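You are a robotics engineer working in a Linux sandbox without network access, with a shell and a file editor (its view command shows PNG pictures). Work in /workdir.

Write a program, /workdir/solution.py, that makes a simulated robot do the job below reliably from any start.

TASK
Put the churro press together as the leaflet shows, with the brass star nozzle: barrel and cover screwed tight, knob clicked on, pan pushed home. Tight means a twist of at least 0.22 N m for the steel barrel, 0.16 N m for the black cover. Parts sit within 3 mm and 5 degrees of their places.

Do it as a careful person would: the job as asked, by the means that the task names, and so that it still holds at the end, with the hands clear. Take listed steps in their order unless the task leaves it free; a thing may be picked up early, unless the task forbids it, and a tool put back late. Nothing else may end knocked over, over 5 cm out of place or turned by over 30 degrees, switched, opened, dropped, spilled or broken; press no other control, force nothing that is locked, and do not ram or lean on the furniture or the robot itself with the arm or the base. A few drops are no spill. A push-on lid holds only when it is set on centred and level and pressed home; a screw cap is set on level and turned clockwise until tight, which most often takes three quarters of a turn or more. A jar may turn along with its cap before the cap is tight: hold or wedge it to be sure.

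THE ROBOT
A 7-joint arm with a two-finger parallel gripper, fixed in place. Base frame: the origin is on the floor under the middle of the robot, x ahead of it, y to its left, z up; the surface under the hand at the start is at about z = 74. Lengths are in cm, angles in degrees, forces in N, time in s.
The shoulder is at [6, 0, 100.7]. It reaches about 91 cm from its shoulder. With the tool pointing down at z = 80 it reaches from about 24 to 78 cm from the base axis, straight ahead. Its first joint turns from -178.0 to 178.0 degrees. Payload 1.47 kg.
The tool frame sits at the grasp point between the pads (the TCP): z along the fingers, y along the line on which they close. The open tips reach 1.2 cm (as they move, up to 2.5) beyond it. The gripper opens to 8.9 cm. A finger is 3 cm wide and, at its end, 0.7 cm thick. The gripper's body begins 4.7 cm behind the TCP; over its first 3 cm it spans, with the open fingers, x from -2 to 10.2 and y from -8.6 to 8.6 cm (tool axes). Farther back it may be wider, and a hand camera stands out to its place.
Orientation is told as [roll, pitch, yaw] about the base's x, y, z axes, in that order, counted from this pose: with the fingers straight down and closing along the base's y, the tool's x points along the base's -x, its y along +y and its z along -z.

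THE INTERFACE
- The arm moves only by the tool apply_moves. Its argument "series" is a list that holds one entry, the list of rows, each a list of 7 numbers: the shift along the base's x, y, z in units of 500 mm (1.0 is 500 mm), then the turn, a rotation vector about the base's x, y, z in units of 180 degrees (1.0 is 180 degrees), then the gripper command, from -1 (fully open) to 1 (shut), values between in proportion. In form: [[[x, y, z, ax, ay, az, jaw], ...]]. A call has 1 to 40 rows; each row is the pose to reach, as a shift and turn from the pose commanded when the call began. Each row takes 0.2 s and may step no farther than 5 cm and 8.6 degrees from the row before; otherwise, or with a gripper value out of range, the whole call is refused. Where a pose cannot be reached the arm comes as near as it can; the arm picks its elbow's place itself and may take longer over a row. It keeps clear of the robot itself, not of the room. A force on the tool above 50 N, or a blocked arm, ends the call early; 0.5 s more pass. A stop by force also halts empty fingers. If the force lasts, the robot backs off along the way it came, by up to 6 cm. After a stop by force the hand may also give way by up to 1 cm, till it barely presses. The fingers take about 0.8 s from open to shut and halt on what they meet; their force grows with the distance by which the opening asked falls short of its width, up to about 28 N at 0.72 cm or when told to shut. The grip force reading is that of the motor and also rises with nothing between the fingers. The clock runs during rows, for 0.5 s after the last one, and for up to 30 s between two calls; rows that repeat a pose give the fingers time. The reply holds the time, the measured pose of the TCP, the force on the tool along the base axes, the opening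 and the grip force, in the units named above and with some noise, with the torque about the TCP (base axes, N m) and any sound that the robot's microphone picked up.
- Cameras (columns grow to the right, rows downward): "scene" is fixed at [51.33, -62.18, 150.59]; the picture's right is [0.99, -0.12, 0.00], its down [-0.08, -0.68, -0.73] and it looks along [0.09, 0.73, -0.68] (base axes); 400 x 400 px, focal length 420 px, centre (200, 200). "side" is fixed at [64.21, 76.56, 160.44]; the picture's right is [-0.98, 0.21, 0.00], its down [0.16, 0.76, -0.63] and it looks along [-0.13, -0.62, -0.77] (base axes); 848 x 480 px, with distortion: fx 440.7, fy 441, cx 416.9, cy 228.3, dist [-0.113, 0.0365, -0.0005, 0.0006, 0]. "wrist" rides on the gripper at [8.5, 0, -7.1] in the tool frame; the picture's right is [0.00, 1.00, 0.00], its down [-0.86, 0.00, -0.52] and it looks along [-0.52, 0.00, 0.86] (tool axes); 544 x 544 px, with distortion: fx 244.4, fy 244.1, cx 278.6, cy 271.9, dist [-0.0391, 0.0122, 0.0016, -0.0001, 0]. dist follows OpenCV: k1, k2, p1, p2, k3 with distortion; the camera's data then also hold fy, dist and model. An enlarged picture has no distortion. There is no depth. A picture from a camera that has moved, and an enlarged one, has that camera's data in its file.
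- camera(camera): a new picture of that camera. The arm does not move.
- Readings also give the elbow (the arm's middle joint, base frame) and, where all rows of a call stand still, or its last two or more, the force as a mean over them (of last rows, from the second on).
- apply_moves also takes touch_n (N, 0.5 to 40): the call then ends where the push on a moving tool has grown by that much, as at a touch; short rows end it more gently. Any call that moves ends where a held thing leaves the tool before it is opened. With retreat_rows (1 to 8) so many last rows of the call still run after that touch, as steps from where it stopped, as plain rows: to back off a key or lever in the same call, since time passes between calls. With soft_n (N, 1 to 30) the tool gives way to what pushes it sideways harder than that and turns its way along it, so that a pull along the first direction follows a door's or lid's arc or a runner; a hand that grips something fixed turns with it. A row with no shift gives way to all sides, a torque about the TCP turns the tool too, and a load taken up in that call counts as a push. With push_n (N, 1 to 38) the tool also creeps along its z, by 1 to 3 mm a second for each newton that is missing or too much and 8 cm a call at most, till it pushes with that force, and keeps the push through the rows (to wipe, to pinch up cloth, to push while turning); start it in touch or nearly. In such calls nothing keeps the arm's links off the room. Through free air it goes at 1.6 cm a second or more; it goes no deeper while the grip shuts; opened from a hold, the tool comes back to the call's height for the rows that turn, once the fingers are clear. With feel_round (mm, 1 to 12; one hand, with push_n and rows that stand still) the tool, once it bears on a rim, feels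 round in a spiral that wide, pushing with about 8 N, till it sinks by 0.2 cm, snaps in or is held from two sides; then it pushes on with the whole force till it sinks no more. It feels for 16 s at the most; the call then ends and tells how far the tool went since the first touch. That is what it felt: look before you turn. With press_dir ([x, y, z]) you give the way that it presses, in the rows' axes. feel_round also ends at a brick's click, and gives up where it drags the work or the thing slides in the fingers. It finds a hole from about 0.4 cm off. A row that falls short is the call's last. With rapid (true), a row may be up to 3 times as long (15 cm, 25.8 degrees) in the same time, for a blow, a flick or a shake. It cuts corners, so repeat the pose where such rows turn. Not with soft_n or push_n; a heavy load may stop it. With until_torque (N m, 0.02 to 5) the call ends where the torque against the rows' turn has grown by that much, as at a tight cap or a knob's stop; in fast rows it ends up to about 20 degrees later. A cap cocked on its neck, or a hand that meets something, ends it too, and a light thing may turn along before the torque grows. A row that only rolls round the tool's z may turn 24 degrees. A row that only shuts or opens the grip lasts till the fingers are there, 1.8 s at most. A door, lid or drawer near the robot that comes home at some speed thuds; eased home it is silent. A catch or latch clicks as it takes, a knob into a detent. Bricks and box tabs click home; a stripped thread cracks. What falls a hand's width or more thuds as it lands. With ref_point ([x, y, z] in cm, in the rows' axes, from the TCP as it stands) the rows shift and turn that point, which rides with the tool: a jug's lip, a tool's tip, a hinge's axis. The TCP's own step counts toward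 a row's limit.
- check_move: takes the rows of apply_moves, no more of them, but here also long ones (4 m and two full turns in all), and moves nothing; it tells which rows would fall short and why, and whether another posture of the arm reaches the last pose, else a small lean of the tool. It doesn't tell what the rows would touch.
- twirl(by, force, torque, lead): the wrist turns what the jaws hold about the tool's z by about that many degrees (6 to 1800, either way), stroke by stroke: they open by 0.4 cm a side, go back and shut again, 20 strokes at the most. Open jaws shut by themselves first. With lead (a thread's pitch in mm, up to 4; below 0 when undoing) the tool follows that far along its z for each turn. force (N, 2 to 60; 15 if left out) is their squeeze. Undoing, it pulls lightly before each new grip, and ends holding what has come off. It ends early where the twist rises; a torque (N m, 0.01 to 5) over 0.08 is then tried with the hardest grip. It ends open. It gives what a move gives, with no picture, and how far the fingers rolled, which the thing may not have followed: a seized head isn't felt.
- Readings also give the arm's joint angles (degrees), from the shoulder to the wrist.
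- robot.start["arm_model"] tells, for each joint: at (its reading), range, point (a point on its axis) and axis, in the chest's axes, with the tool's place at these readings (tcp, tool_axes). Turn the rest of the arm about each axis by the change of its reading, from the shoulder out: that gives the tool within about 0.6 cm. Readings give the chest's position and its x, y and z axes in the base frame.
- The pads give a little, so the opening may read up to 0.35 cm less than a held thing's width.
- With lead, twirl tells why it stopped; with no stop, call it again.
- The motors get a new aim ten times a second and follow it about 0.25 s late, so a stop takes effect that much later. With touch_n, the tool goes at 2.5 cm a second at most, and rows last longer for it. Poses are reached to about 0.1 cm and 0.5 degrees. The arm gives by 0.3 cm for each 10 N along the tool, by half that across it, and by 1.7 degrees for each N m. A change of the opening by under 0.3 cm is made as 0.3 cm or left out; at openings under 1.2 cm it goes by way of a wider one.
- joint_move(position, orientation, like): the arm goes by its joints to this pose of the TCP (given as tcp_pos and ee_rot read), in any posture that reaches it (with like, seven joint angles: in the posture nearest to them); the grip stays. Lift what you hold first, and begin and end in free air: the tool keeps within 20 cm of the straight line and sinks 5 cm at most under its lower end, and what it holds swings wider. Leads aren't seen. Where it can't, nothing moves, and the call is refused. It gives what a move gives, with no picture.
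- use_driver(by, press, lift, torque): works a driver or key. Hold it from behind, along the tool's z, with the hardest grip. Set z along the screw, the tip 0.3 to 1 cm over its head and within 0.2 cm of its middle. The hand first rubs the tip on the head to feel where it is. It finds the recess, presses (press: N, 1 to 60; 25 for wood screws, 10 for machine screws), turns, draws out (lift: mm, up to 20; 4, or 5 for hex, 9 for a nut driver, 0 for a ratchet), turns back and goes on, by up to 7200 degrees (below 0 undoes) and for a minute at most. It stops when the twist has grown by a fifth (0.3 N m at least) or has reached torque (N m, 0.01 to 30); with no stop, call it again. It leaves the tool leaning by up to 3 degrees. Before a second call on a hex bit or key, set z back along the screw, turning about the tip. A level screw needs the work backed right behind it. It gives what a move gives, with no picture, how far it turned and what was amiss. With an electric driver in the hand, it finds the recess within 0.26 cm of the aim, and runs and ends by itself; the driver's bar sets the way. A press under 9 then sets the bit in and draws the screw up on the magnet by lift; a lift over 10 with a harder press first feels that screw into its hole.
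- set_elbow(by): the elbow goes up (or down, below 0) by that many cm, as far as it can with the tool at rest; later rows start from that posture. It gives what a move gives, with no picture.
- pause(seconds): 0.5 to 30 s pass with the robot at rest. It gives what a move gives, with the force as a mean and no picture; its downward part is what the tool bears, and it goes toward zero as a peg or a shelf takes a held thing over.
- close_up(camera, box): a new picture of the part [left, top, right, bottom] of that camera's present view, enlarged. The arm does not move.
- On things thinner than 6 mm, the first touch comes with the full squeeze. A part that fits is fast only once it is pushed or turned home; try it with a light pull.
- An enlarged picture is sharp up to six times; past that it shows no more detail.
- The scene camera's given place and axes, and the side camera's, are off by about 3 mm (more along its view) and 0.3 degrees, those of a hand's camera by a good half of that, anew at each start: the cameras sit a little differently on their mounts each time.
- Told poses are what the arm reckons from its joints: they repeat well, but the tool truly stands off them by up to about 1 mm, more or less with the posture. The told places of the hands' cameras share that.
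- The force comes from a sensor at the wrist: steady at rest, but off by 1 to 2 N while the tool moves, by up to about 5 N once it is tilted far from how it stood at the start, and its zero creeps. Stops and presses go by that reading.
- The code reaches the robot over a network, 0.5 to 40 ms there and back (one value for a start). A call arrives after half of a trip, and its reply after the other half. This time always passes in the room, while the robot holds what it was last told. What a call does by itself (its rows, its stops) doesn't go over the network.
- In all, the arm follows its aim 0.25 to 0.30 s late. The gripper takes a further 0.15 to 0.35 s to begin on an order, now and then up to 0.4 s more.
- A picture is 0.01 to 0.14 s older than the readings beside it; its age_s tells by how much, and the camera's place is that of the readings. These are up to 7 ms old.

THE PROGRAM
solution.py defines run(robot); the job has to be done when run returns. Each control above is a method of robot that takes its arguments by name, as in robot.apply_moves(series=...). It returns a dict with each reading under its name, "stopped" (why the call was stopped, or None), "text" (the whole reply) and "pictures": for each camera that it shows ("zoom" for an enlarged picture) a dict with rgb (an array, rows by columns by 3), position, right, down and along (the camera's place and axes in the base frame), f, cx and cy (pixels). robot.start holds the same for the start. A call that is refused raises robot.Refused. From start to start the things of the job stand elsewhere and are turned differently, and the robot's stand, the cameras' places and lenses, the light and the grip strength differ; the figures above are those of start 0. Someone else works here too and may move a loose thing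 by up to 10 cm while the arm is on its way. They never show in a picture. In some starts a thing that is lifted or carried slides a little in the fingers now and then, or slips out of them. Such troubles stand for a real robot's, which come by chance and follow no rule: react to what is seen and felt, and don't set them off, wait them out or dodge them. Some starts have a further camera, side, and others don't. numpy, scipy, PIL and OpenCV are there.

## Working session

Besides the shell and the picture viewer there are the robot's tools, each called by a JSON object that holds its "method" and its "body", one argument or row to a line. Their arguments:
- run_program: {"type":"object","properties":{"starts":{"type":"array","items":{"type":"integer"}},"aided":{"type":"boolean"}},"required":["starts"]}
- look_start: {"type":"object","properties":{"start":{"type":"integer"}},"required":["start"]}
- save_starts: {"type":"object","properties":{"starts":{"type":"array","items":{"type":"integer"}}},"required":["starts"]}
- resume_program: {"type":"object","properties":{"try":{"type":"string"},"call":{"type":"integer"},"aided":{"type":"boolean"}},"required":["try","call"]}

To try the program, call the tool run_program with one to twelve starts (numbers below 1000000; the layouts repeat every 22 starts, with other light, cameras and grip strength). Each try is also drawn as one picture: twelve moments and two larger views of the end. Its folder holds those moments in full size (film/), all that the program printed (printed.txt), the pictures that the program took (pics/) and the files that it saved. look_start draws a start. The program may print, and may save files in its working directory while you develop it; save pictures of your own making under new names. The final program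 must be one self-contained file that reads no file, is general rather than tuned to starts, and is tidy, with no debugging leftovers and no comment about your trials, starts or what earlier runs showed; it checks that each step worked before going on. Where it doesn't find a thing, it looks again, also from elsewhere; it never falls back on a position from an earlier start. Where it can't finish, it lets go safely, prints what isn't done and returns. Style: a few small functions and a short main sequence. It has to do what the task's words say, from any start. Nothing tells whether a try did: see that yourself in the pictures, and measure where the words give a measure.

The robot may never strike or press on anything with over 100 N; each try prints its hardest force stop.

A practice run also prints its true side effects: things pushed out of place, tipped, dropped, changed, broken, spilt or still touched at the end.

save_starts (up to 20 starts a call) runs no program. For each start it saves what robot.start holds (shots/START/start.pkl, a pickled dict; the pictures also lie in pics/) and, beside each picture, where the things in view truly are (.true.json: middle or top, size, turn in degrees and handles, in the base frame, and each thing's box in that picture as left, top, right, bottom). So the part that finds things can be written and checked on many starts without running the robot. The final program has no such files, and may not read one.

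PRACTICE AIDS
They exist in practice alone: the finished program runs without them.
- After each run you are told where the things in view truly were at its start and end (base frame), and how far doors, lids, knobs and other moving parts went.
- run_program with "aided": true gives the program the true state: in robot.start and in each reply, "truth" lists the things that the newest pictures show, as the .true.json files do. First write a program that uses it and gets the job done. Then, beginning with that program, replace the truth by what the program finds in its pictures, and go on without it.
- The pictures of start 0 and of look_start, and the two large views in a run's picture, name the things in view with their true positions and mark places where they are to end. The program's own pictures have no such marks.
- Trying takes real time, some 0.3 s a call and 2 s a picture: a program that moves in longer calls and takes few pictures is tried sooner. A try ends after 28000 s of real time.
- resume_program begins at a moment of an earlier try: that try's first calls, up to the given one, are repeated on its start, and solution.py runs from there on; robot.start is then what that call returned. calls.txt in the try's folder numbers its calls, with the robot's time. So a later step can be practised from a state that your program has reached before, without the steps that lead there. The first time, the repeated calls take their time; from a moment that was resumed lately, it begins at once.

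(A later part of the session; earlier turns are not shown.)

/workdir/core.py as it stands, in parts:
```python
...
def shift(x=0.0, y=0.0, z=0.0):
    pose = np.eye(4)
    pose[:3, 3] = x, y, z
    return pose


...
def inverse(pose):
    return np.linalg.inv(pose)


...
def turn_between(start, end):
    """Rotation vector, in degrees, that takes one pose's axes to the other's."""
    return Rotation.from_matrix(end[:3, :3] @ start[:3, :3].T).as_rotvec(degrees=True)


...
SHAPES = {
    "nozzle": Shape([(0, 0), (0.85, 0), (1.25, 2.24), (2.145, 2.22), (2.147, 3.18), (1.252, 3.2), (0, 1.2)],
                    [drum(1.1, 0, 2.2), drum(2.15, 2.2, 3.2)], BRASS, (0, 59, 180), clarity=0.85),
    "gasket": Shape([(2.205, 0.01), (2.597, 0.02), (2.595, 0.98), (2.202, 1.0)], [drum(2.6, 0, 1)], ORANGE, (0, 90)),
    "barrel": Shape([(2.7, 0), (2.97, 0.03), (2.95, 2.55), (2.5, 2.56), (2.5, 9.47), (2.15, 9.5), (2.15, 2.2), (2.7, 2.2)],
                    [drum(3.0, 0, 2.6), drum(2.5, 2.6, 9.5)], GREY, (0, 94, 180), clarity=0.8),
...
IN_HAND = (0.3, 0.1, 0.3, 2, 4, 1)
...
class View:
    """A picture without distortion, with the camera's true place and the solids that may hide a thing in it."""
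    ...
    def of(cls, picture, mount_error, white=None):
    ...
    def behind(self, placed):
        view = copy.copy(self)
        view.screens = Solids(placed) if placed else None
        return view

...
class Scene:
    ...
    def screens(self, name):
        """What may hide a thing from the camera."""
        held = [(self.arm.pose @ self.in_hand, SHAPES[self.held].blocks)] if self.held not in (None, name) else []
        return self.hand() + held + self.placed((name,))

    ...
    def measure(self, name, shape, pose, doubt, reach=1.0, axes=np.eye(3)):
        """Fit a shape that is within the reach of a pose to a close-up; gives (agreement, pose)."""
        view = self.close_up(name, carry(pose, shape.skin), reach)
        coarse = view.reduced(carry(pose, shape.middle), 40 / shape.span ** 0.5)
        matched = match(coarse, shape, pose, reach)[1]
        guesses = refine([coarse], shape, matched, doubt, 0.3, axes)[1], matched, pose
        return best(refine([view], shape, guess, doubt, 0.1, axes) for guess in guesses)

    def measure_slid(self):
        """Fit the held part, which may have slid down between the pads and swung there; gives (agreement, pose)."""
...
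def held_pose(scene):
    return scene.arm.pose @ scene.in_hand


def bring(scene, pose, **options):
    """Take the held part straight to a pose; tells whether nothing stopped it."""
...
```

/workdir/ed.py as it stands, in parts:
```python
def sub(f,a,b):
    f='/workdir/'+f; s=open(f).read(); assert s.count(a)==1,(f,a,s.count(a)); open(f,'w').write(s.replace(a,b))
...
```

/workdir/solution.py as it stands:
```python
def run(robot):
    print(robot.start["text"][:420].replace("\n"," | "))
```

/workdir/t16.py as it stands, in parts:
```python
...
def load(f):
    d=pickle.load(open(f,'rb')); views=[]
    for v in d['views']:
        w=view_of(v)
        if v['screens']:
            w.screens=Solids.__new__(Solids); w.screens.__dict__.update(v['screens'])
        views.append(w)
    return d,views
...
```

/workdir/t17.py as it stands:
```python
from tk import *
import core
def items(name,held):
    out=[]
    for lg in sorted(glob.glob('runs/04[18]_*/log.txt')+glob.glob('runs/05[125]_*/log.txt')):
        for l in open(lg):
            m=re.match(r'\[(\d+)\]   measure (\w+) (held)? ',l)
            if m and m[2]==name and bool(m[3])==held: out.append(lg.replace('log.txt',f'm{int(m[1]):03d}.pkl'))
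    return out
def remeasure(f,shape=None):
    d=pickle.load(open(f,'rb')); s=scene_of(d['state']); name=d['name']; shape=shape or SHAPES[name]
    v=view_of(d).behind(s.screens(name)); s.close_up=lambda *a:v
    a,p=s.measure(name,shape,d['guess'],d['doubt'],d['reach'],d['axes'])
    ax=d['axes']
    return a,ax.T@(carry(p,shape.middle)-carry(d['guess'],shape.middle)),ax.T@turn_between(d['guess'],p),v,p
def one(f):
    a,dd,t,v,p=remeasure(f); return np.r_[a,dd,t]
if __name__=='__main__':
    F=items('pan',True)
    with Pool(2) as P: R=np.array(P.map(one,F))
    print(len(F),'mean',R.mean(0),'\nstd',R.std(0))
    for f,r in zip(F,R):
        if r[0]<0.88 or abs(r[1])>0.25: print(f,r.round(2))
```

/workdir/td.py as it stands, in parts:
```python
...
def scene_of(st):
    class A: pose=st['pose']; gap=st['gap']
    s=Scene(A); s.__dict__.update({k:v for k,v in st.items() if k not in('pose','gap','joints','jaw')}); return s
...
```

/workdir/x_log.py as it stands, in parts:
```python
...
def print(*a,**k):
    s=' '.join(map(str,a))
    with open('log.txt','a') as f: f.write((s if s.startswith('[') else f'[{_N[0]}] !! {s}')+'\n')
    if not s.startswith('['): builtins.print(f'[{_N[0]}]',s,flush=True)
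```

```bash
cd /workdir && cat > t21.py <<'E'
from t17 import *
d=pickle.load(open('runs/057_start86/m463.pkl','rb')); st=d['state']; print('stand',st['stand'][:2,3],'tool',st['pose'][:3,3],'guess',d['guess'][:3,3],'fit',d['fit'][:3,3])
for n in (510,511,569,570):
    pic=json.load(open(f'runs/056_start86/pics/{n}_zoom.json')); pic['rgb']=cv2.imread(f'runs/056_start86/pics/{n}_zoom.png')[:,:,::-1]
    if n==510: print({k:v for k,v in pic.items() if k!='rgb'})
    pic.setdefault('f',pic.get('fx'))
    v=View.of(pic,st['mount_error'],st['white'])
    off=v.eye-d['camera'][:3,3]; s=scene_of(dict(st,pose=shift(*off)@st['pose'])); v=v.behind(s.screens('pan')); s.close_up=lambda *a:v
    g=shift(*off)@d['guess']; s.in_hand=inverse(s.arm.pose)@g
    a,p=s.measure('pan',SHAPES['pan'],g,IN_HAND,0.5,d['axes']) if n in (510,569) else s.measure_slid()
    print(n,off,round(a,2),(p-g)[:3,3],turn_between(g,p))
E
python3 t21.py
```

```text
stand [71.08  10.006] tool [56.03  9.99 80.69] guess [59.844  9.997 77.863] fit [60.052  9.997 77.973]
{'position': [45.77, 9.91, 84.42], 'right': [-0.0041, 1.0, -0.002], 'down': [0.6274, 0.0041, 0.7787], 'along': [0.7787, 0.002, -0.6274], 'f': 894.4, 'cx': 279.7, 'cy': 58.4, 'age_s': 0.031}
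510 [ 0.02 -0.08 -0.01] 0.81 [-0.097 -0.005  0.084] [-0.003 -0.3    0.288]
511 [ 0.02 -0.08 -0.01] 0.96 [0.198 0.02  0.128] [-0.203  0.344  0.065]
569 [ 0.049 -0.03  -0.001] 1.08 [0.193 0.044 0.16 ] [-0.233 -0.286  0.063]
570 [ 0.049 -0.03  -0.011] 1.0 [0.184 0.047 0.164] [-0.17  -0.287  0.122]
```

```bash
cd /workdir && cat build.sh && ls && md5sum final_v56.py solution.py && diff -r src src_v56 && echo same; grep -n "def slide_in" -A60 src/i_steps.py
```

```text
#!/bin/bash
# build.sh [extra files]: joins the modules into solution.py
python3 - "$@" <<'PY'
import sys,glob
parts=[open(f).read().strip('\n') for f in sorted(glob.glob('/workdir/src/*.py'))]
open('/workdir/core.py','w').write('\n\n\n'.join(parts)+'\n')
parts+=[open(f).read().strip('\n') for f in sys.argv[1:]]
open('/workdir/solution.py','w').write('\n\n\n'.join(parts)+'\n')
PY
ba.py
build.sh
cal0.npy
cal0b.npy
core.py
dev.py
e1.py
e2.py
ed.py
final_v56.py
fitk.py
fitp.py
kin.py
lg.sh
lib0.py
meas.py
meas2.py
meas3.py
meas4.py
mm.py
mont.py
o1.py
off.py
ortho.py
pics
r1.txt
r2.txt
res.txt
runs
shots
solution.py
src
src_v34
src_v39
src_v47
src_v54
src_v56
st.py
start0
t.py
t1.py
t10.py
t11.py
t12.py
t13.py
t14.py
t15.py
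t16.py
t17.py
t18.py
t19.py
t2.py
t20.py
t21.py
t3.py
t4.py
t5.py
t6.py
t7.py
t8.py
t9.py
tc.py
td.py
tf.py
ti.py
tk.py
tm.py
tn2.py
tn3.py
tn4.py
tn5.py
tn6.py
tp.py
tq.py
tr.py
ts.py
tst.pkl
tst.py
tune.py
tv.py
tv2.py
tv3.py
tz.py
v
x1.py
x2.py
x_collect.py
x_drop.py
x_log.py
x_ref.py
x_res.py
x_stress.py
x_t.py
x_touch.py
7487068d8afb7fdf770cfa3f25fee13c  final_v56.py
b7ee9fe39c5efb7c0ab10c131c1fd49f  solution.py
same
86:def slide_in(scene, goal):
87-    """Run the held pan between the rails, trying to either side if it meets them, and push it up to the stop."""
88-    ahead, aside = scene.stand[:3, :2].T
89-    before = shift(*approach(scene, "pan")) @ goal
90-    travel(scene, shift(*3 * UP - 2 * ahead) @ before @ inverse(scene.in_hand))
91-    check_hold(scene)
92-    bring(scene, shift(z=0.3) @ before, touch_n=5)
93-    bring(scene, shift(z=-1) @ before, pace=0.1, touch_n=2)
94-    before[2, 3] = held_pose(scene)[2, 3] + 0.2
95-    for offset in sorted(np.linspace(-0.44, 0.44, 9), key=abs):
96-        for run, pace, force in ((0.3, 0.3, 8), (0.5, 0.3, 8), (1.6, 0.06, 3)):
97-            free = bring(scene, shift(*offset * aside + run * ahead) @ before, pace=pace, touch_n=force)
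98-        if free and bring(scene, shift(*(PAN_RUN - 2.2) * ahead) @ held_pose(scene), pace=0.2, touch_n=8):
99-            break
100-    else:
101-        raise Setback("the pan does not go between the rails")
102-    bring(scene, shift(z=-0.8) @ held_pose(scene), pace=0.1, touch_n=2)
103-    for force in (5, 12):
104-        stopped = not bring(scene, shift(*1.5 * ahead) @ held_pose(scene), pace=0.1, touch_n=force)
105-        if stopped and (goal - held_pose(scene))[:3, 3] @ ahead < 0.35 and held_pose(scene)[2, 3] < before[2, 3] + 0.05:
106-            return
107-    raise Setback("the pan does not go home")
108-
109-
110-def check_place(scene, name):
111-    """See that a part sits in its place, from other sides too if it is not plain, and count it as fitted."""
112-    home = scene.loose[name] = on_press(scene, name, PARTS[name].home)
113-    for _ in itertools.chain([None], itertools.islice(sides(scene, name, carry(home, SHAPES[name].middle), 25), 4)):
114-        agreement, seen = scene.measure(name, SHAPES[name], home, ASKEW, 0.5)
115-        if agreement > EXACT and distance(seen, home) < 0.27 and tilt(seen) < 3.5:
116-            scene.fitted[name] = scene.loose.pop(name)
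117-            return
118-    raise Setback(f"the {name} is not in its place")
119-
120-
121-def centre_gasket(scene):
122-    """Close the fingers lightly round a gasket that lies askew on the nozzle, from two sides, so that it drops on."""
123-    arm, gap = scene.arm, 2 * SHAPES["gasket"].radius
124-    point = on_press(scene, "gasket", BOSS_TOP + 0.25 + tip_reach(gap))[:3, 3]
125-    arm.grip(FULL_GAP)
126-    for yaw in (-45, 45):
127-        tool = shift(*point) @ tool_axes(heading(point) + yaw)
128-        travel(scene, shift(z=4) @ tool)
129-        if arm.slide(tool, pace=0.5, touch_n=4):
130-            arm.grip(gap)
131-            arm.grip(FULL_GAP)
132-        back_off(arm)
133-
134-
135-def finish(scene, name):
136-    """Press home a part that has been set on, if it is a push fit, and check it."""
137-    arm = scene.arm
138-    if name == "gasket":
139-        press(scene, name, 3.8, tool_axes(heading(np.cross(arm.pose[:3, 1], -UP))), lambda left: left < 0.15)
140-    if name == "knob":
141-        press(scene, name, 0.0, shift(*-arm.pose[:3, 3]) @ arm.pose, lambda left: arm.clicked)
142-    check_place(scene, name)
143-
144-
145-def fit(scene, plan):
146-    """Put the held part in its place and make it fast."""
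```

```bash
cd /workdir && python3 - <<'E'
from ed import sub
sub('src/i_steps.py','''    for force in (5, 12):
        stopped = not bring(scene, shift(*1.5 * ahead) @ held_pose(scene), pace=0.1, touch_n=force)
        if stopped and (goal - held_pose(scene))[:3, 3] @ ahead < 0.35 and held_pose(scene)[2, 3] < before[2, 3] + 0.05:
''','''    for force, short in ((5, 0.35), (12, 0.6)):
        stopped = not bring(scene, shift(*1.5 * ahead) @ held_pose(scene), pace=0.1, touch_n=force)
        if stopped and (goal - held_pose(scene))[:3, 3] @ ahead < short and held_pose(scene)[2, 3] < before[2, 3] + 0.05:
''')
E
./build.sh && cmp core.py solution.py && diff final_v56.py solution.py; python3 -m py_compile solution.py && wc -l solution.py && cp solution.py final_v60.py && md5sum solution.py
```

```text
1662c1662
<     for force in (5, 12):
---
>     for force, short in ((5, 0.35), (12, 0.6)):
1664c1664
<         if stopped and (goal - held_pose(scene))[:3, 3] @ ahead < 0.35 and held_pose(scene)[2, 3] < before[2, 3] + 0.05:
---
>         if stopped and (goal - held_pose(scene))[:3, 3] @ ahead < short and held_pose(scene)[2, 3] < before[2, 3] + 0.05:
1774 solution.py
fdf3fc3d2530c48bd7e3f1bf5b7cfd0b  solution.py
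```

{"method": "run_program", "body": {
  "starts": [98,99,100,101,102,103,104,105,106,107,108,109]
}}

```text
start 98: the program ran to its end; ended at 772 s after 381 calls; force stops 0; side effects: none; picture: runs/060_start98/film.png
truly, at the start (base frame, cm): brass star nozzle middle [55.5, 11.0, 76.2], turned 86.0 degrees; orange gasket middle [72.4, 36.3, 74.5], turned 148.0 degrees; white plunger middle [65.3, -4.4, 80.5], turned 19.0 degrees; wooden palm disc middle [71.9, -20.8, 74.7], turned 170.0 degrees; steel drip pan middle [54.1, -15.2, 74.9], turned -16.0 degrees; steel barrel middle [63.8, 49.0, 76.8], turned -165.0 degrees; black cover middle [45.6, 0.7, 74.8], turned 17.0 degrees; red knob middle [47.1, 10.2, 75.1], turned 38.0 degrees; plain steel nozzle middle [58.0, 28.2, 76.0], turned -90.0 degrees; nozzle block middle [58.0, 32.0, 75.3], turned -90.0 degrees
truly, at the end (base frame, cm): brass star nozzle middle [66.0, 10.0, 80.8], turned 93.0 degrees; orange gasket middle [66.0, 10.0, 81.9], turned 144.0 degrees; white plunger middle [66.0, 10.0, 88.9], turned 34.0 degrees; wooden palm disc middle [66.0, 10.0, 93.6], turned -159.0 degrees; steel drip pan middle [64.0, 10.0, 75.5], turned 90.0 degrees; steel barrel middle [66.0, 10.0, 85.1], turned -165.0 degrees; black cover middle [66.0, 10.0, 89.6], turned 39.0 degrees; red knob middle [66.0, 10.0, 95.5], turned 36.0 degrees; plain steel nozzle middle [58.0, 28.2, 76.0], turned -90.0 degrees; nozzle block middle [58.0, 32.0, 75.3], turned -90.0 degrees
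Setback: the gasket is not where it was.
The churro press is put together.

start 99: the program ran to its end; ended at 717 s after 349 calls; force stops 0; side effects: none; picture: runs/060_start99/film.png
truly, at the start (base frame, cm): brass star nozzle middle [48.6, 34.3, 75.6], turned 25.0 degrees; orange gasket middle [76.1, 18.6, 74.5], turned -154.0 degrees; white plunger middle [62.5, -17.9, 80.5], turned -118.0 degrees; wooden palm disc middle [43.4, 1.7, 74.7], turned -170.0 degrees; steel drip pan middle [67.2, -25.9, 74.9], turned 98.0 degrees; steel barrel middle [72.0, 34.7, 76.8], turned 105.0 degrees; black cover middle [65.6, -5.1, 74.8], turned 107.0 degrees; red knob middle [77.0, -2.4, 75.1], turned -104.0 degrees; plain steel nozzle middle [58.0, 28.2, 76.0], turned -90.0 degrees; nozzle block middle [58.0, 32.0, 75.3], turned -90.0 degrees
truly, at the end (base frame, cm): brass star nozzle middle [65.9, 10.0, 80.8], turned 12.0 degrees; orange gasket middle [66.0, 10.0, 81.9], turned 159.0 degrees; white plunger middle [66.0, 10.0, 88.9], turned -87.0 degrees; wooden palm disc middle [66.0, 10.0, 93.6], turned -154.0 degrees; steel drip pan middle [64.0, 10.0, 75.5], turned 90.0 degrees; steel barrel middle [66.0, 10.0, 85.1], turned -151.0 degrees; black cover middle [66.0, 10.0, 89.6], turned 126.0 degrees; red knob middle [66.0, 10.0, 95.5], turned -86.0 degrees; plain steel nozzle middle [58.0, 28.2, 76.0], turned -90.0 degrees; nozzle block middle [58.0, 32.0, 75.3], turned -90.0 degrees
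The churro press is put together.

start 100: the program ran to its end; ended at 779 s after 382 calls; force stops 0; side effects: none; picture: runs/060_start100/film.png
truly, at the start (base frame, cm): brass star nozzle middle [81.3, 26.5, 75.6], turned 179.0 degrees; orange gasket middle [46.6, 6.3, 74.5], turned -65.0 degrees; white plunger middle [71.2, 19.9, 80.5], turned 155.0 degrees; wooden palm disc middle [44.4, -7.2, 74.7], turned 4.0 degrees; steel drip pan middle [70.7, -30.0, 74.9], turned -179.0 degrees; steel barrel middle [51.0, 35.6, 76.8], turned 97.0 degrees; black cover middle [71.6, -17.2, 74.8], turned 143.0 degrees; red knob middle [57.1, -21.1, 75.1], turned 10.0 degrees
truly, at the end (base frame, cm): brass star nozzle middle [66.0, 0.0, 80.8], turned 148.0 degrees; orange gasket middle [66.1, 0.0, 81.9], turned -68.0 degrees; white plunger middle [66.1, 0.0, 88.9], turned 140.0 degrees; wooden palm disc middle [66.1, 0.0, 93.6], turned 17.0 degrees; steel drip pan middle [64.0, 0.0, 75.5], turned -90.0 degrees; steel barrel middle [66.0, 0.0, 85.1], turned 175.0 degrees; black cover middle [66.0, 0.0, 89.6], turned 163.0 degrees; red knob middle [66.1, 0.0, 95.5], turned 22.0 degrees; plain steel nozzle middle [58.0, 18.2, 76.0], turned -90.0 degrees; nozzle block middle [58.0, 22.0, 75.3], turned -90.0 degrees
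The churro press is put together.

start 101: the program ran to its end; ended at 723 s after 350 calls; force stops 0; side effects: none; picture: runs/060_start101/film.png
truly, at the start (base frame, cm): brass star nozzle middle [42.9, 9.8, 75.6], turned -113.0 degrees; orange gasket middle [57.9, -2.4, 74.5], turned 171.0 degrees; white plunger middle [80.8, 11.1, 80.5], turned -83.0 degrees; wooden palm disc middle [61.1, -30.5, 74.7], turned 72.0 degrees; steel drip pan middle [68.8, -6.8, 74.9], turned 16.0 degrees; steel barrel middle [61.1, 49.7, 76.8], turned -169.0 degrees; black cover middle [59.9, -15.7, 74.8], turned 89.0 degrees; red knob middle [60.4, -9.7, 75.1], turned 30.0 degrees
truly, at the end (base frame, cm): brass star nozzle middle [66.0, 10.0, 80.8], turned -111.0 degrees; orange gasket middle [66.0, 10.0, 81.9], turned 167.0 degrees; white plunger middle [66.0, 10.0, 88.9], turned -82.0 degrees; wooden palm disc middle [66.0, 10.1, 93.6], turned 118.0 degrees; steel drip pan middle [64.0, 10.0, 75.5], turned -90.0 degrees; steel barrel middle [66.0, 10.0, 85.1], turned -61.0 degrees; black cover middle [66.0, 10.0, 89.6], turned 174.0 degrees; red knob middle [66.0, 10.0, 95.5], turned 60.0 degrees; plain steel nozzle middle [58.0, 28.2, 76.0], turned -90.0 degrees; nozzle block middle [58.0, 32.0, 75.3], turned -90.0 degrees
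The churro press is put together.

start 102: the program ran to its end; ended at 809 s after 408 calls; force stops 0; side effects: none; picture: runs/060_start102/film.png
truly, at the start (base frame, cm): brass star nozzle middle [83.7, 32.0, 75.6], turned -26.0 degrees; orange gasket middle [78.8, 7.0, 74.5], turned -43.0 degrees; white plunger middle [63.0, -5.9, 80.5], turned 143.0 degrees; wooden palm disc middle [75.4, -5.0, 74.7], turned 34.0 degrees; steel drip pan middle [70.4, -19.4, 74.9], turned 60.0 degrees; steel barrel middle [38.3, 15.6, 76.8], turned 19.0 degrees; black cover middle [55.3, -23.1, 74.8], turned -94.0 degrees; red knob middle [49.1, 1.7, 75.1], turned 9.0 degrees; plain steel nozzle middle [58.0, 28.2, 76.0], turned -90.0 degrees; nozzle block middle [58.0, 32.0, 75.3], turned -90.0 degrees
truly, at the end (base frame, cm): brass star nozzle middle [66.0, 10.0, 80.8], turned -19.0 degrees; orange gasket middle [66.1, 10.0, 81.9], turned -87.0 degrees; white plunger middle [66.0, 10.0, 88.9], turned 158.0 degrees; wooden palm disc middle [66.0, 9.9, 93.6], turned 49.0 degrees; steel drip pan middle [64.0, 9.9, 75.5], turned -90.0 degrees; steel barrel middle [66.0, 10.0, 85.1], turned -170.0 degrees; black cover middle [66.0, 10.0, 89.6], turned -54.0 degrees; red knob middle [66.0, 10.0, 95.5], turned 24.0 degrees; plain steel nozzle middle [58.0, 28.2, 76.0], turned -90.0 degrees; nozzle block middle [58.0, 32.0, 75.3], turned -90.0 degrees
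The churro press is put together.

start 103: the program ran to its end; ended at 1498 s after 781 calls; force stops 1, the hardest at 50 N; side effects: none; picture: runs/060_start103/film.png
truly, at the start (base frame, cm): brass star nozzle middle [67.2, 34.0, 75.6], turned 180.0 degrees; orange gasket middle [45.2, 10.0, 74.5], turned -122.0 degrees; white plunger middle [46.3, -20.7, 80.5], turned -60.0 degrees; wooden palm disc middle [61.9, -20.2, 74.7], turned 79.0 degrees; steel drip pan middle [75.4, -17.6, 74.9], turned -62.0 degrees; steel barrel middle [76.0, 43.3, 76.8], turned 4.0 degrees; black cover middle [47.6, 0.5, 74.8], turned -73.0 degrees; red knob middle [52.6, -19.2, 75.1], turned -70.0 degrees
truly, at the end (base frame, cm): brass star nozzle middle [66.0, 10.0, 80.8], turned -149.0 degrees; orange gasket middle [66.0, 10.0, 81.9], turned -120.0 degrees; white plunger middle [66.0, 10.0, 88.9], turned -47.0 degrees; wooden palm disc middle [66.0, 10.0, 93.6], turned 114.0 degrees; steel drip pan middle [64.0, 10.0, 75.5], turned 90.0 degrees; steel barrel middle [66.0, 10.0, 85.1], turned 178.0 degrees; black cover middle [66.0, 10.0, 89.6], turned -87.0 degrees; red knob middle [66.0, 10.0, 95.5], turned -46.0 degrees; plain steel nozzle middle [58.0, 28.2, 76.0], turned -90.0 degrees; nozzle block middle [58.0, 32.0, 75.3], turned -90.0 degrees
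Setback: the nozzle is not where it was.
Setback: the nozzle has slipped.
Setback: the plunger has slipped.
Setback: the arm was stopped on its way: the held thing left the tool; the commanded pose is now the measured one.
Setback: the arm was stopped on its way: the held thing left the tool; the commanded pose is now the measured one.
Setback: the arm was stopped on its way: the held thing left the tool; the commanded pose is now the measured one.
The churro press is put together.

start 104: the program ran to its end; ended at 735 s after 359 calls; force stops 0; side effects: none; picture: runs/060_start104/film.png
truly, at the start (base frame, cm): brass star nozzle middle [56.1, 44.9, 75.6], turned -13.0 degrees; orange gasket middle [72.9, 24.6, 74.5], turned -45.0 degrees; white plunger middle [66.7, -4.7, 80.5], turned 97.0 degrees; wooden palm disc middle [79.3, -2.5, 74.7], turned 91.0 degrees; steel drip pan middle [74.6, -18.8, 74.9], turned -68.0 degrees; steel barrel middle [69.0, 35.0, 76.8], turned 168.0 degrees; black cover middle [52.2, 0.1, 74.8], turned -173.0 degrees; red knob middle [76.2, 6.5, 75.1], turned -143.0 degrees; plain steel nozzle middle [58.0, 28.2, 76.0], turned -90.0 degrees; nozzle block middle [58.0, 32.0, 75.3], turned -90.0 degrees
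truly, at the end (base frame, cm): brass star nozzle middle [66.0, 10.0, 80.8], turned -122.0 degrees; orange gasket middle [66.0, 10.0, 81.9], turned -170.0 degrees; white plunger middle [65.9, 10.0, 88.9], turned 112.0 degrees; wooden palm disc middle [65.9, 10.0, 93.6], turned 107.0 degrees; steel drip pan middle [64.0, 10.0, 75.5], turned -90.0 degrees; steel barrel middle [66.0, 10.0, 85.1], turned -161.0 degrees; black cover middle [66.0, 10.0, 89.6], turned 154.0 degrees; red knob middle [65.9, 10.0, 95.5], turned -144.0 degrees; plain steel nozzle middle [58.0, 28.2, 76.0], turned -90.0 degrees; nozzle block middle [58.0, 32.0, 75.3], turned -90.0 degrees
The churro press is put together.

start 105: the program ran to its end; ended at 890 s after 455 calls; force stops 0; side effects: none; picture: runs/060_start105/film.png
truly, at the start (base frame, cm): brass star nozzle middle [69.8, 27.0, 75.6], turned -98.0 degrees; orange gasket middle [64.7, -11.8, 74.5], turned 163.0 degrees; white plunger middle [78.8, 15.6, 80.5], turned 121.0 degrees; wooden palm disc middle [51.6, -7.2, 74.7], turned -78.0 degrees; steel drip pan middle [66.4, -35.9, 74.9], turned 160.0 degrees; steel barrel middle [65.3, 42.0, 76.8], turned -177.0 degrees; black cover middle [76.2, -12.3, 74.8], turned 89.0 degrees; red knob middle [76.2, 9.2, 75.1], turned -175.0 degrees; plain steel nozzle middle [58.0, 23.2, 76.0], turned -90.0 degrees; nozzle block middle [58.0, 27.0, 75.3], turned -90.0 degrees
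truly, at the end (base frame, cm): brass star nozzle middle [66.0, 5.0, 80.8], turned 58.0 degrees; orange gasket middle [66.1, 5.0, 81.9], turned 176.0 degrees; white plunger middle [66.1, 5.0, 88.9], turned 107.0 degrees; wooden palm disc middle [66.0, 5.0, 93.6], turned -107.0 degrees; steel drip pan middle [64.0, 5.0, 75.5], turned -89.0 degrees; steel barrel middle [66.0, 5.0, 85.1], turned 173.0 degrees; black cover middle [66.0, 5.0, 89.6], turned 109.0 degrees; red knob middle [66.1, 5.0, 95.5], turned 168.0 degrees; plain steel nozzle middle [58.0, 23.2, 76.0], turned -90.0 degrees; nozzle block middle [58.0, 27.0, 75.3], turned -90.0 degrees
Setback: the arm was stopped on its way: the held thing left the tool; the commanded pose is now the measured one.
The churro press is put together.

start 106: the program ran to its end; ended at 1660 s after 806 calls; force stops 0; side effects: none; picture: runs/060_start106/film.png
truly, at the start (base frame, cm): brass star nozzle middle [55.2, 47.2, 75.6], turned 29.0 degrees; orange gasket middle [48.5, 26.0, 74.5], turned 117.0 degrees; white plunger middle [65.5, -3.2, 80.5], turned -177.0 degrees; wooden palm disc middle [60.7, -13.9, 74.7], turned 80.0 degrees; steel drip pan middle [68.6, -25.1, 74.9], turned 13.0 degrees; steel barrel middle [67.3, 25.5, 76.8], turned -70.0 degrees; black cover middle [75.1, -3.2, 74.8], turned 4.0 degrees; red knob middle [60.1, -21.3, 75.1], turned 106.0 degrees
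truly, at the end (base frame, cm): brass star nozzle middle [65.9, 10.0, 80.8], turned 0.0 degrees; orange gasket middle [66.0, 10.0, 81.9], turned 100.0 degrees; white plunger middle [66.0, 10.0, 88.9], turned 176.0 degrees; wooden palm disc middle [66.1, 9.9, 93.6], turned 124.0 degrees; steel drip pan middle [64.0, 10.0, 75.5], turned -90.0 degrees; steel barrel middle [66.0, 10.0, 85.1], turned 137.0 degrees; black cover middle [66.0, 10.0, 89.6], turned -2.0 degrees; red knob middle [66.0, 10.0, 95.5], turned 134.0 degrees; plain steel nozzle middle [58.0, 28.2, 76.0], turned -90.0 degrees; nozzle block middle [58.0, 32.0, 75.3], turned -90.0 degrees
Setback: the arm was stopped on its way: the held thing left the tool; the commanded pose is now the measured one.
Setback: the barrel is not where it was.
Setback: the plunger has slipped.
Setback: the arm was stopped on its way: the held thing left the tool; the commanded pose is now the measured one.
Setback: the pan is not where it was.
Setback: no clear way for the arm.
Setback: the arm was stopped on its way: the held thing left the tool; the commanded pose is now the measured one.
The churro press is put together.

start 107: the program ran to its end; ended at 772 s after 364 calls; force stops 0; side effects: none; picture: runs/060_start107/film.png
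truly, at the start (base frame, cm): brass star nozzle middle [56.9, 9.9, 76.2], turned -11.0 degrees; orange gasket middle [78.6, 7.6, 74.5], turned 69.0 degrees; white plunger middle [60.8, -18.0, 80.5], turned -100.0 degrees; wooden palm disc middle [63.5, -8.8, 74.7], turned 154.0 degrees; steel drip pan middle [72.6, -20.8, 74.9], turned -157.0 degrees; steel barrel middle [69.5, 22.0, 76.8], turned -93.0 degrees; black cover middle [44.6, -19.6, 74.8], turned 129.0 degrees; red knob middle [63.1, -24.0, 75.1], turned -122.0 degrees; plain steel nozzle middle [58.0, 23.2, 76.0], turned -90.0 degrees; nozzle block middle [58.0, 27.0, 75.3], turned -90.0 degrees
truly, at the end (base frame, cm): brass star nozzle middle [65.9, 5.0, 80.8], turned -23.0 degrees; orange gasket middle [66.0, 5.0, 81.9], turned 24.0 degrees; white plunger middle [66.0, 5.0, 88.9], turned -85.0 degrees; wooden palm disc middle [66.1, 5.0, 93.6], turned -176.0 degrees; steel drip pan middle [64.0, 5.0, 75.5], turned 90.0 degrees; steel barrel middle [66.0, 5.0, 85.1], turned -97.0 degrees; black cover middle [66.0, 5.0, 89.6], turned 164.0 degrees; red knob middle [66.0, 5.0, 95.5], turned -107.0 degrees; plain steel nozzle middle [58.0, 23.2, 76.0], turned -90.0 degrees; nozzle block middle [58.0, 27.0, 75.3], turned -90.0 degrees
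Setback: no clear way for the arm.
The churro press is put together.

start 108: the program ran to its end; ended at 1481 s after 811 calls; force stops 0; side effects: none; picture: runs/060_start108/film.png
truly, at the start (base frame, cm): brass star nozzle middle [65.1, 9.1, 76.2], turned -67.0 degrees; orange gasket middle [83.8, 9.9, 74.5], turned -9.0 degrees; white plunger middle [50.3, 2.6, 80.5], turned -107.0 degrees; wooden palm disc middle [54.6, -12.5, 74.7], turned 133.0 degrees; steel drip pan middle [59.8, -32.2, 74.9], turned -105.0 degrees; steel barrel middle [47.4, 21.7, 76.8], turned -131.0 degrees; black cover middle [76.7, -6.4, 74.8], turned 141.0 degrees; red knob middle [79.1, -17.9, 75.1], turned 127.0 degrees; plain steel nozzle middle [63.0, 28.2, 76.0], turned -90.0 degrees
truly, at the end (base frame, cm): brass star nozzle middle [72.6, 8.8, 76.2], turned -71.0 degrees; orange gasket middle [83.8, 9.9, 74.5], turned -9.0 degrees; white plunger middle [50.3, 2.6, 80.5], turned -107.0 degrees; wooden palm disc middle [54.6, -12.5, 74.7], turned 133.0 degrees; steel drip pan middle [59.8, -32.2, 74.9], turned -105.0 degrees; steel barrel middle [47.4, 21.7, 76.8], turned -131.0 degrees; black cover middle [76.7, -6.4, 74.8], turned 141.0 degrees; red knob middle [79.1, -17.9, 75.1], turned 127.0 degrees; plain steel nozzle middle [63.0, 28.2, 76.0], turned -90.0 degrees; nozzle block middle [63.0, 32.0, 75.3], turned -90.0 degrees
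Setback: the nozzle is not where it was.
Setback: the nozzle is nowhere to be seen.
Setback: no way to get at the nozzle.
Setback: no way to get at the nozzle.
Not done: nozzle, gasket, barrel, plunger, cover, disc, knob, pan.

start 109: the program ran to its end; ended at 806 s after 384 calls; force stops 0; side effects: none; picture: runs/060_start109/film.png
truly, at the start (base frame, cm): brass star nozzle middle [64.5, 37.9, 75.6], turned -21.0 degrees; orange gasket middle [57.5, -16.8, 74.5], turned 142.0 degrees; white plunger middle [70.7, -25.2, 80.5], turned -157.0 degrees; wooden palm disc middle [77.6, -3.6, 74.7], turned -6.0 degrees; steel drip pan middle [76.0, -13.6, 74.9], turned -1.0 degrees; steel barrel middle [67.1, 27.0, 76.8], turned 110.0 degrees; black cover middle [48.6, -21.6, 74.8], turned -105.0 degrees; red knob middle [63.6, -39.8, 75.1], turned 142.0 degrees; plain steel nozzle middle [58.0, 18.2, 76.0], turned -90.0 degrees; nozzle block middle [58.0, 22.0, 75.3], turned -90.0 degrees
truly, at the end (base frame, cm): brass star nozzle middle [66.0, 0.0, 80.8], turned -48.0 degrees; orange gasket middle [66.0, -0.1, 81.9], turned 153.0 degrees; white plunger middle [66.0, -0.1, 88.9], turned -142.0 degrees; wooden palm disc middle [66.0, 0.0, 93.6], turned -52.0 degrees; steel drip pan middle [64.0, 0.0, 75.5], turned 90.0 degrees; steel barrel middle [66.0, 0.0, 85.1], turned 164.0 degrees; black cover middle [66.0, 0.0, 89.6], turned -71.0 degrees; red knob middle [66.0, -0.1, 95.5], turned 171.0 degrees; plain steel nozzle middle [58.0, 18.2, 76.0], turned -90.0 degrees; nozzle block middle [58.0, 22.0, 75.3], turned -90.0 degrees
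The churro press is put together.
```

View /workdir/runs/060_start108/film.png

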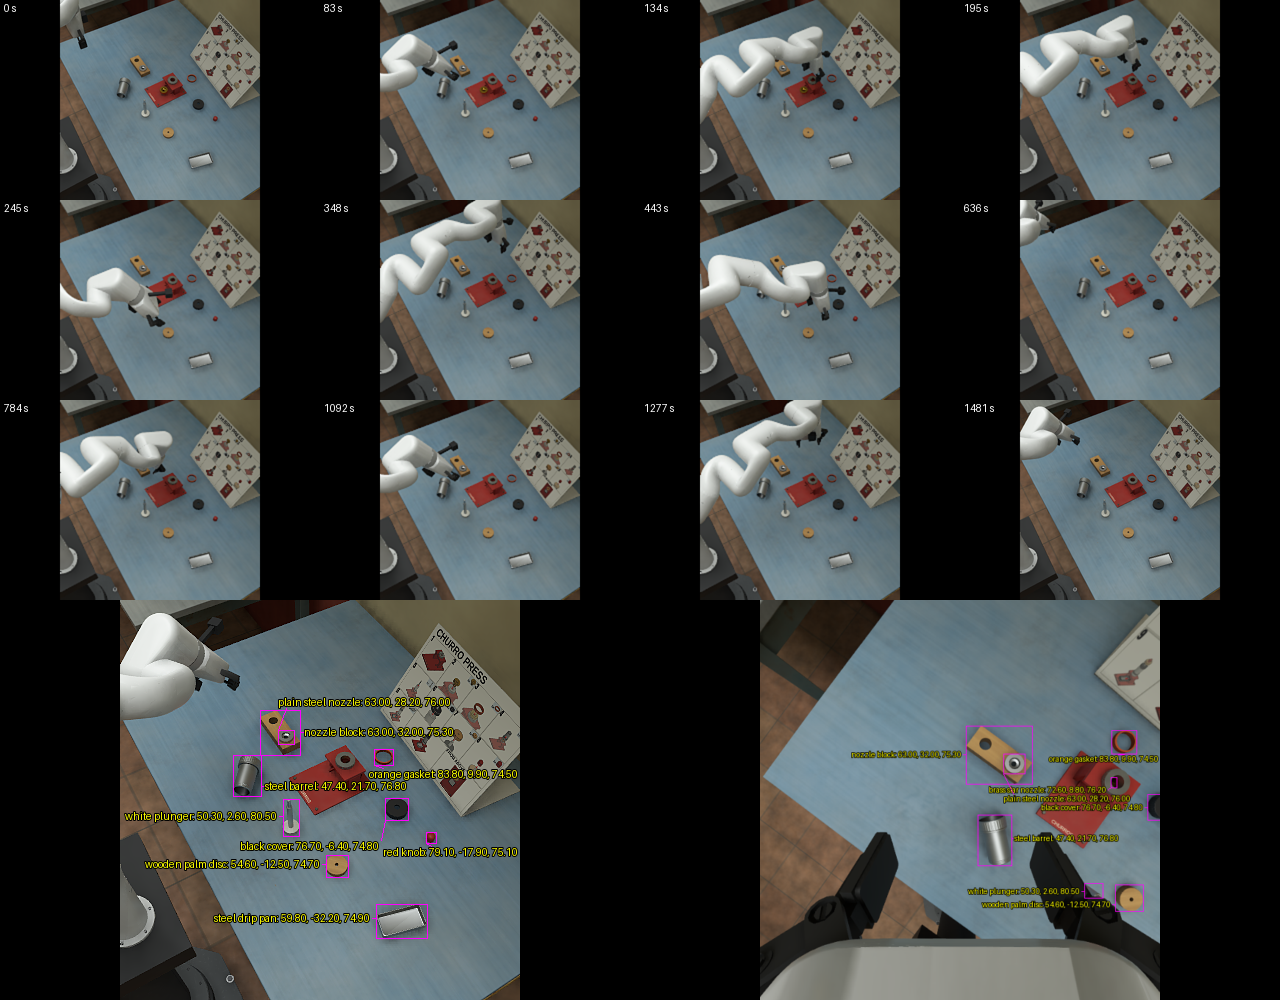

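```bash
cd /workdir && md5sum solution.py final_v60.py && cat runs/060_start108/printed.txt && head -80 runs/060_start108/calls.txt | cut -c1-200 && ls runs/060_start108/pics | wc -l && wc -l src/*.py
```

```text
fdf3fc3d2530c48bd7e3f1bf5b7cfd0b  solution.py
fdf3fc3d2530c48bd7e3f1bf5b7cfd0b  final_v60.py
Setback: the nozzle is not where it was.
Setback: the nozzle is nowhere to be seen.
Setback: no way to get at the nozzle.
Setback: no way to get at the nozzle.
Not done: nozzle, gasket, barrel, plunger, cover, disc, knob, pan.
1 2.1 s joint_move
2 4.1 s joint_move
3 5.6 s pause
4 5.7 s camera
5 7.2 s joint_move
6 8.7 s pause
7 8.7 s camera
8 10.6 s joint_move
9 11.7 s joint_move
10 13.2 s pause
11 13.2 s camera
12 37.8 s joint_move
13 38.9 s joint_move
14 40.4 s pause
15 40.4 s camera
16 43.0 s joint_move
17 44.5 s pause
18 44.5 s camera
19 46.6 s joint_move
20 47.9 s joint_move
21 49.9 s joint_move
22 51.4 s pause
23 51.4 s camera
24 82.6 s joint_move
25 83.9 s joint_move
26 85.4 s pause
27 85.4 s camera
28 87.9 s joint_move
29 89.4 s pause
30 89.4 s camera
31 91.8 s joint_move
32 93.4 s joint_move
33 95.0 s pause
34 95.0 s camera
35 127.3 s joint_move
36 128.9 s joint_move
37 130.4 s pause
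38 130.4 s close_up
39 132.8 s joint_move
40 134.4 s pause
41 134.4 s close_up
42 137.0 s joint_move
43 138.5 s pause
44 138.5 s close_up
45 139.5 s joint_move
46 140.8 s joint_move
47 142.3 s pause
48 142.4 s close_up
49 143.7 s joint_move
50 145.6 s joint_move
51 146.8 s joint_move
52 148.0 s joint_move
53 149.5 s pause
54 149.6 s close_up
55 151.7 s joint_move
56 152.9 s joint_move
57 154.4 s pause
58 154.4 s camera
59 156.4 s joint_move
60 157.8 s joint_move
61 159.3 s pause
62 160.4 s apply_moves
63 160.4 s camera
64 160.7 s close_up
65 161.8 s joint_move
66 163.1 s joint_move
67 164.4 s joint_move
68 165.5 s joint_move
69 166.7 s joint_move
70 168.2 s pause
71 168.2 s close_up
72 170.2 s joint_move
73 172.2 s joint_move
74 173.7 s pause
75 173.7 s close_up
76 184.6 s apply_moves
77 186.5 s joint_move
78 187.3 s joint_move
79 188.8 s pause
80 188.9 s close_up
414
  239 src/a_geometry.py
   75 src/b_things.py
  180 src/c_arm.py
  304 src/d_vision.py
  169 src/e_scene.py
  194 src/f_plan.py
  216 src/g_moves.py
  166 src/h_hands.py
  215 src/i_steps.py
 1758 total
```

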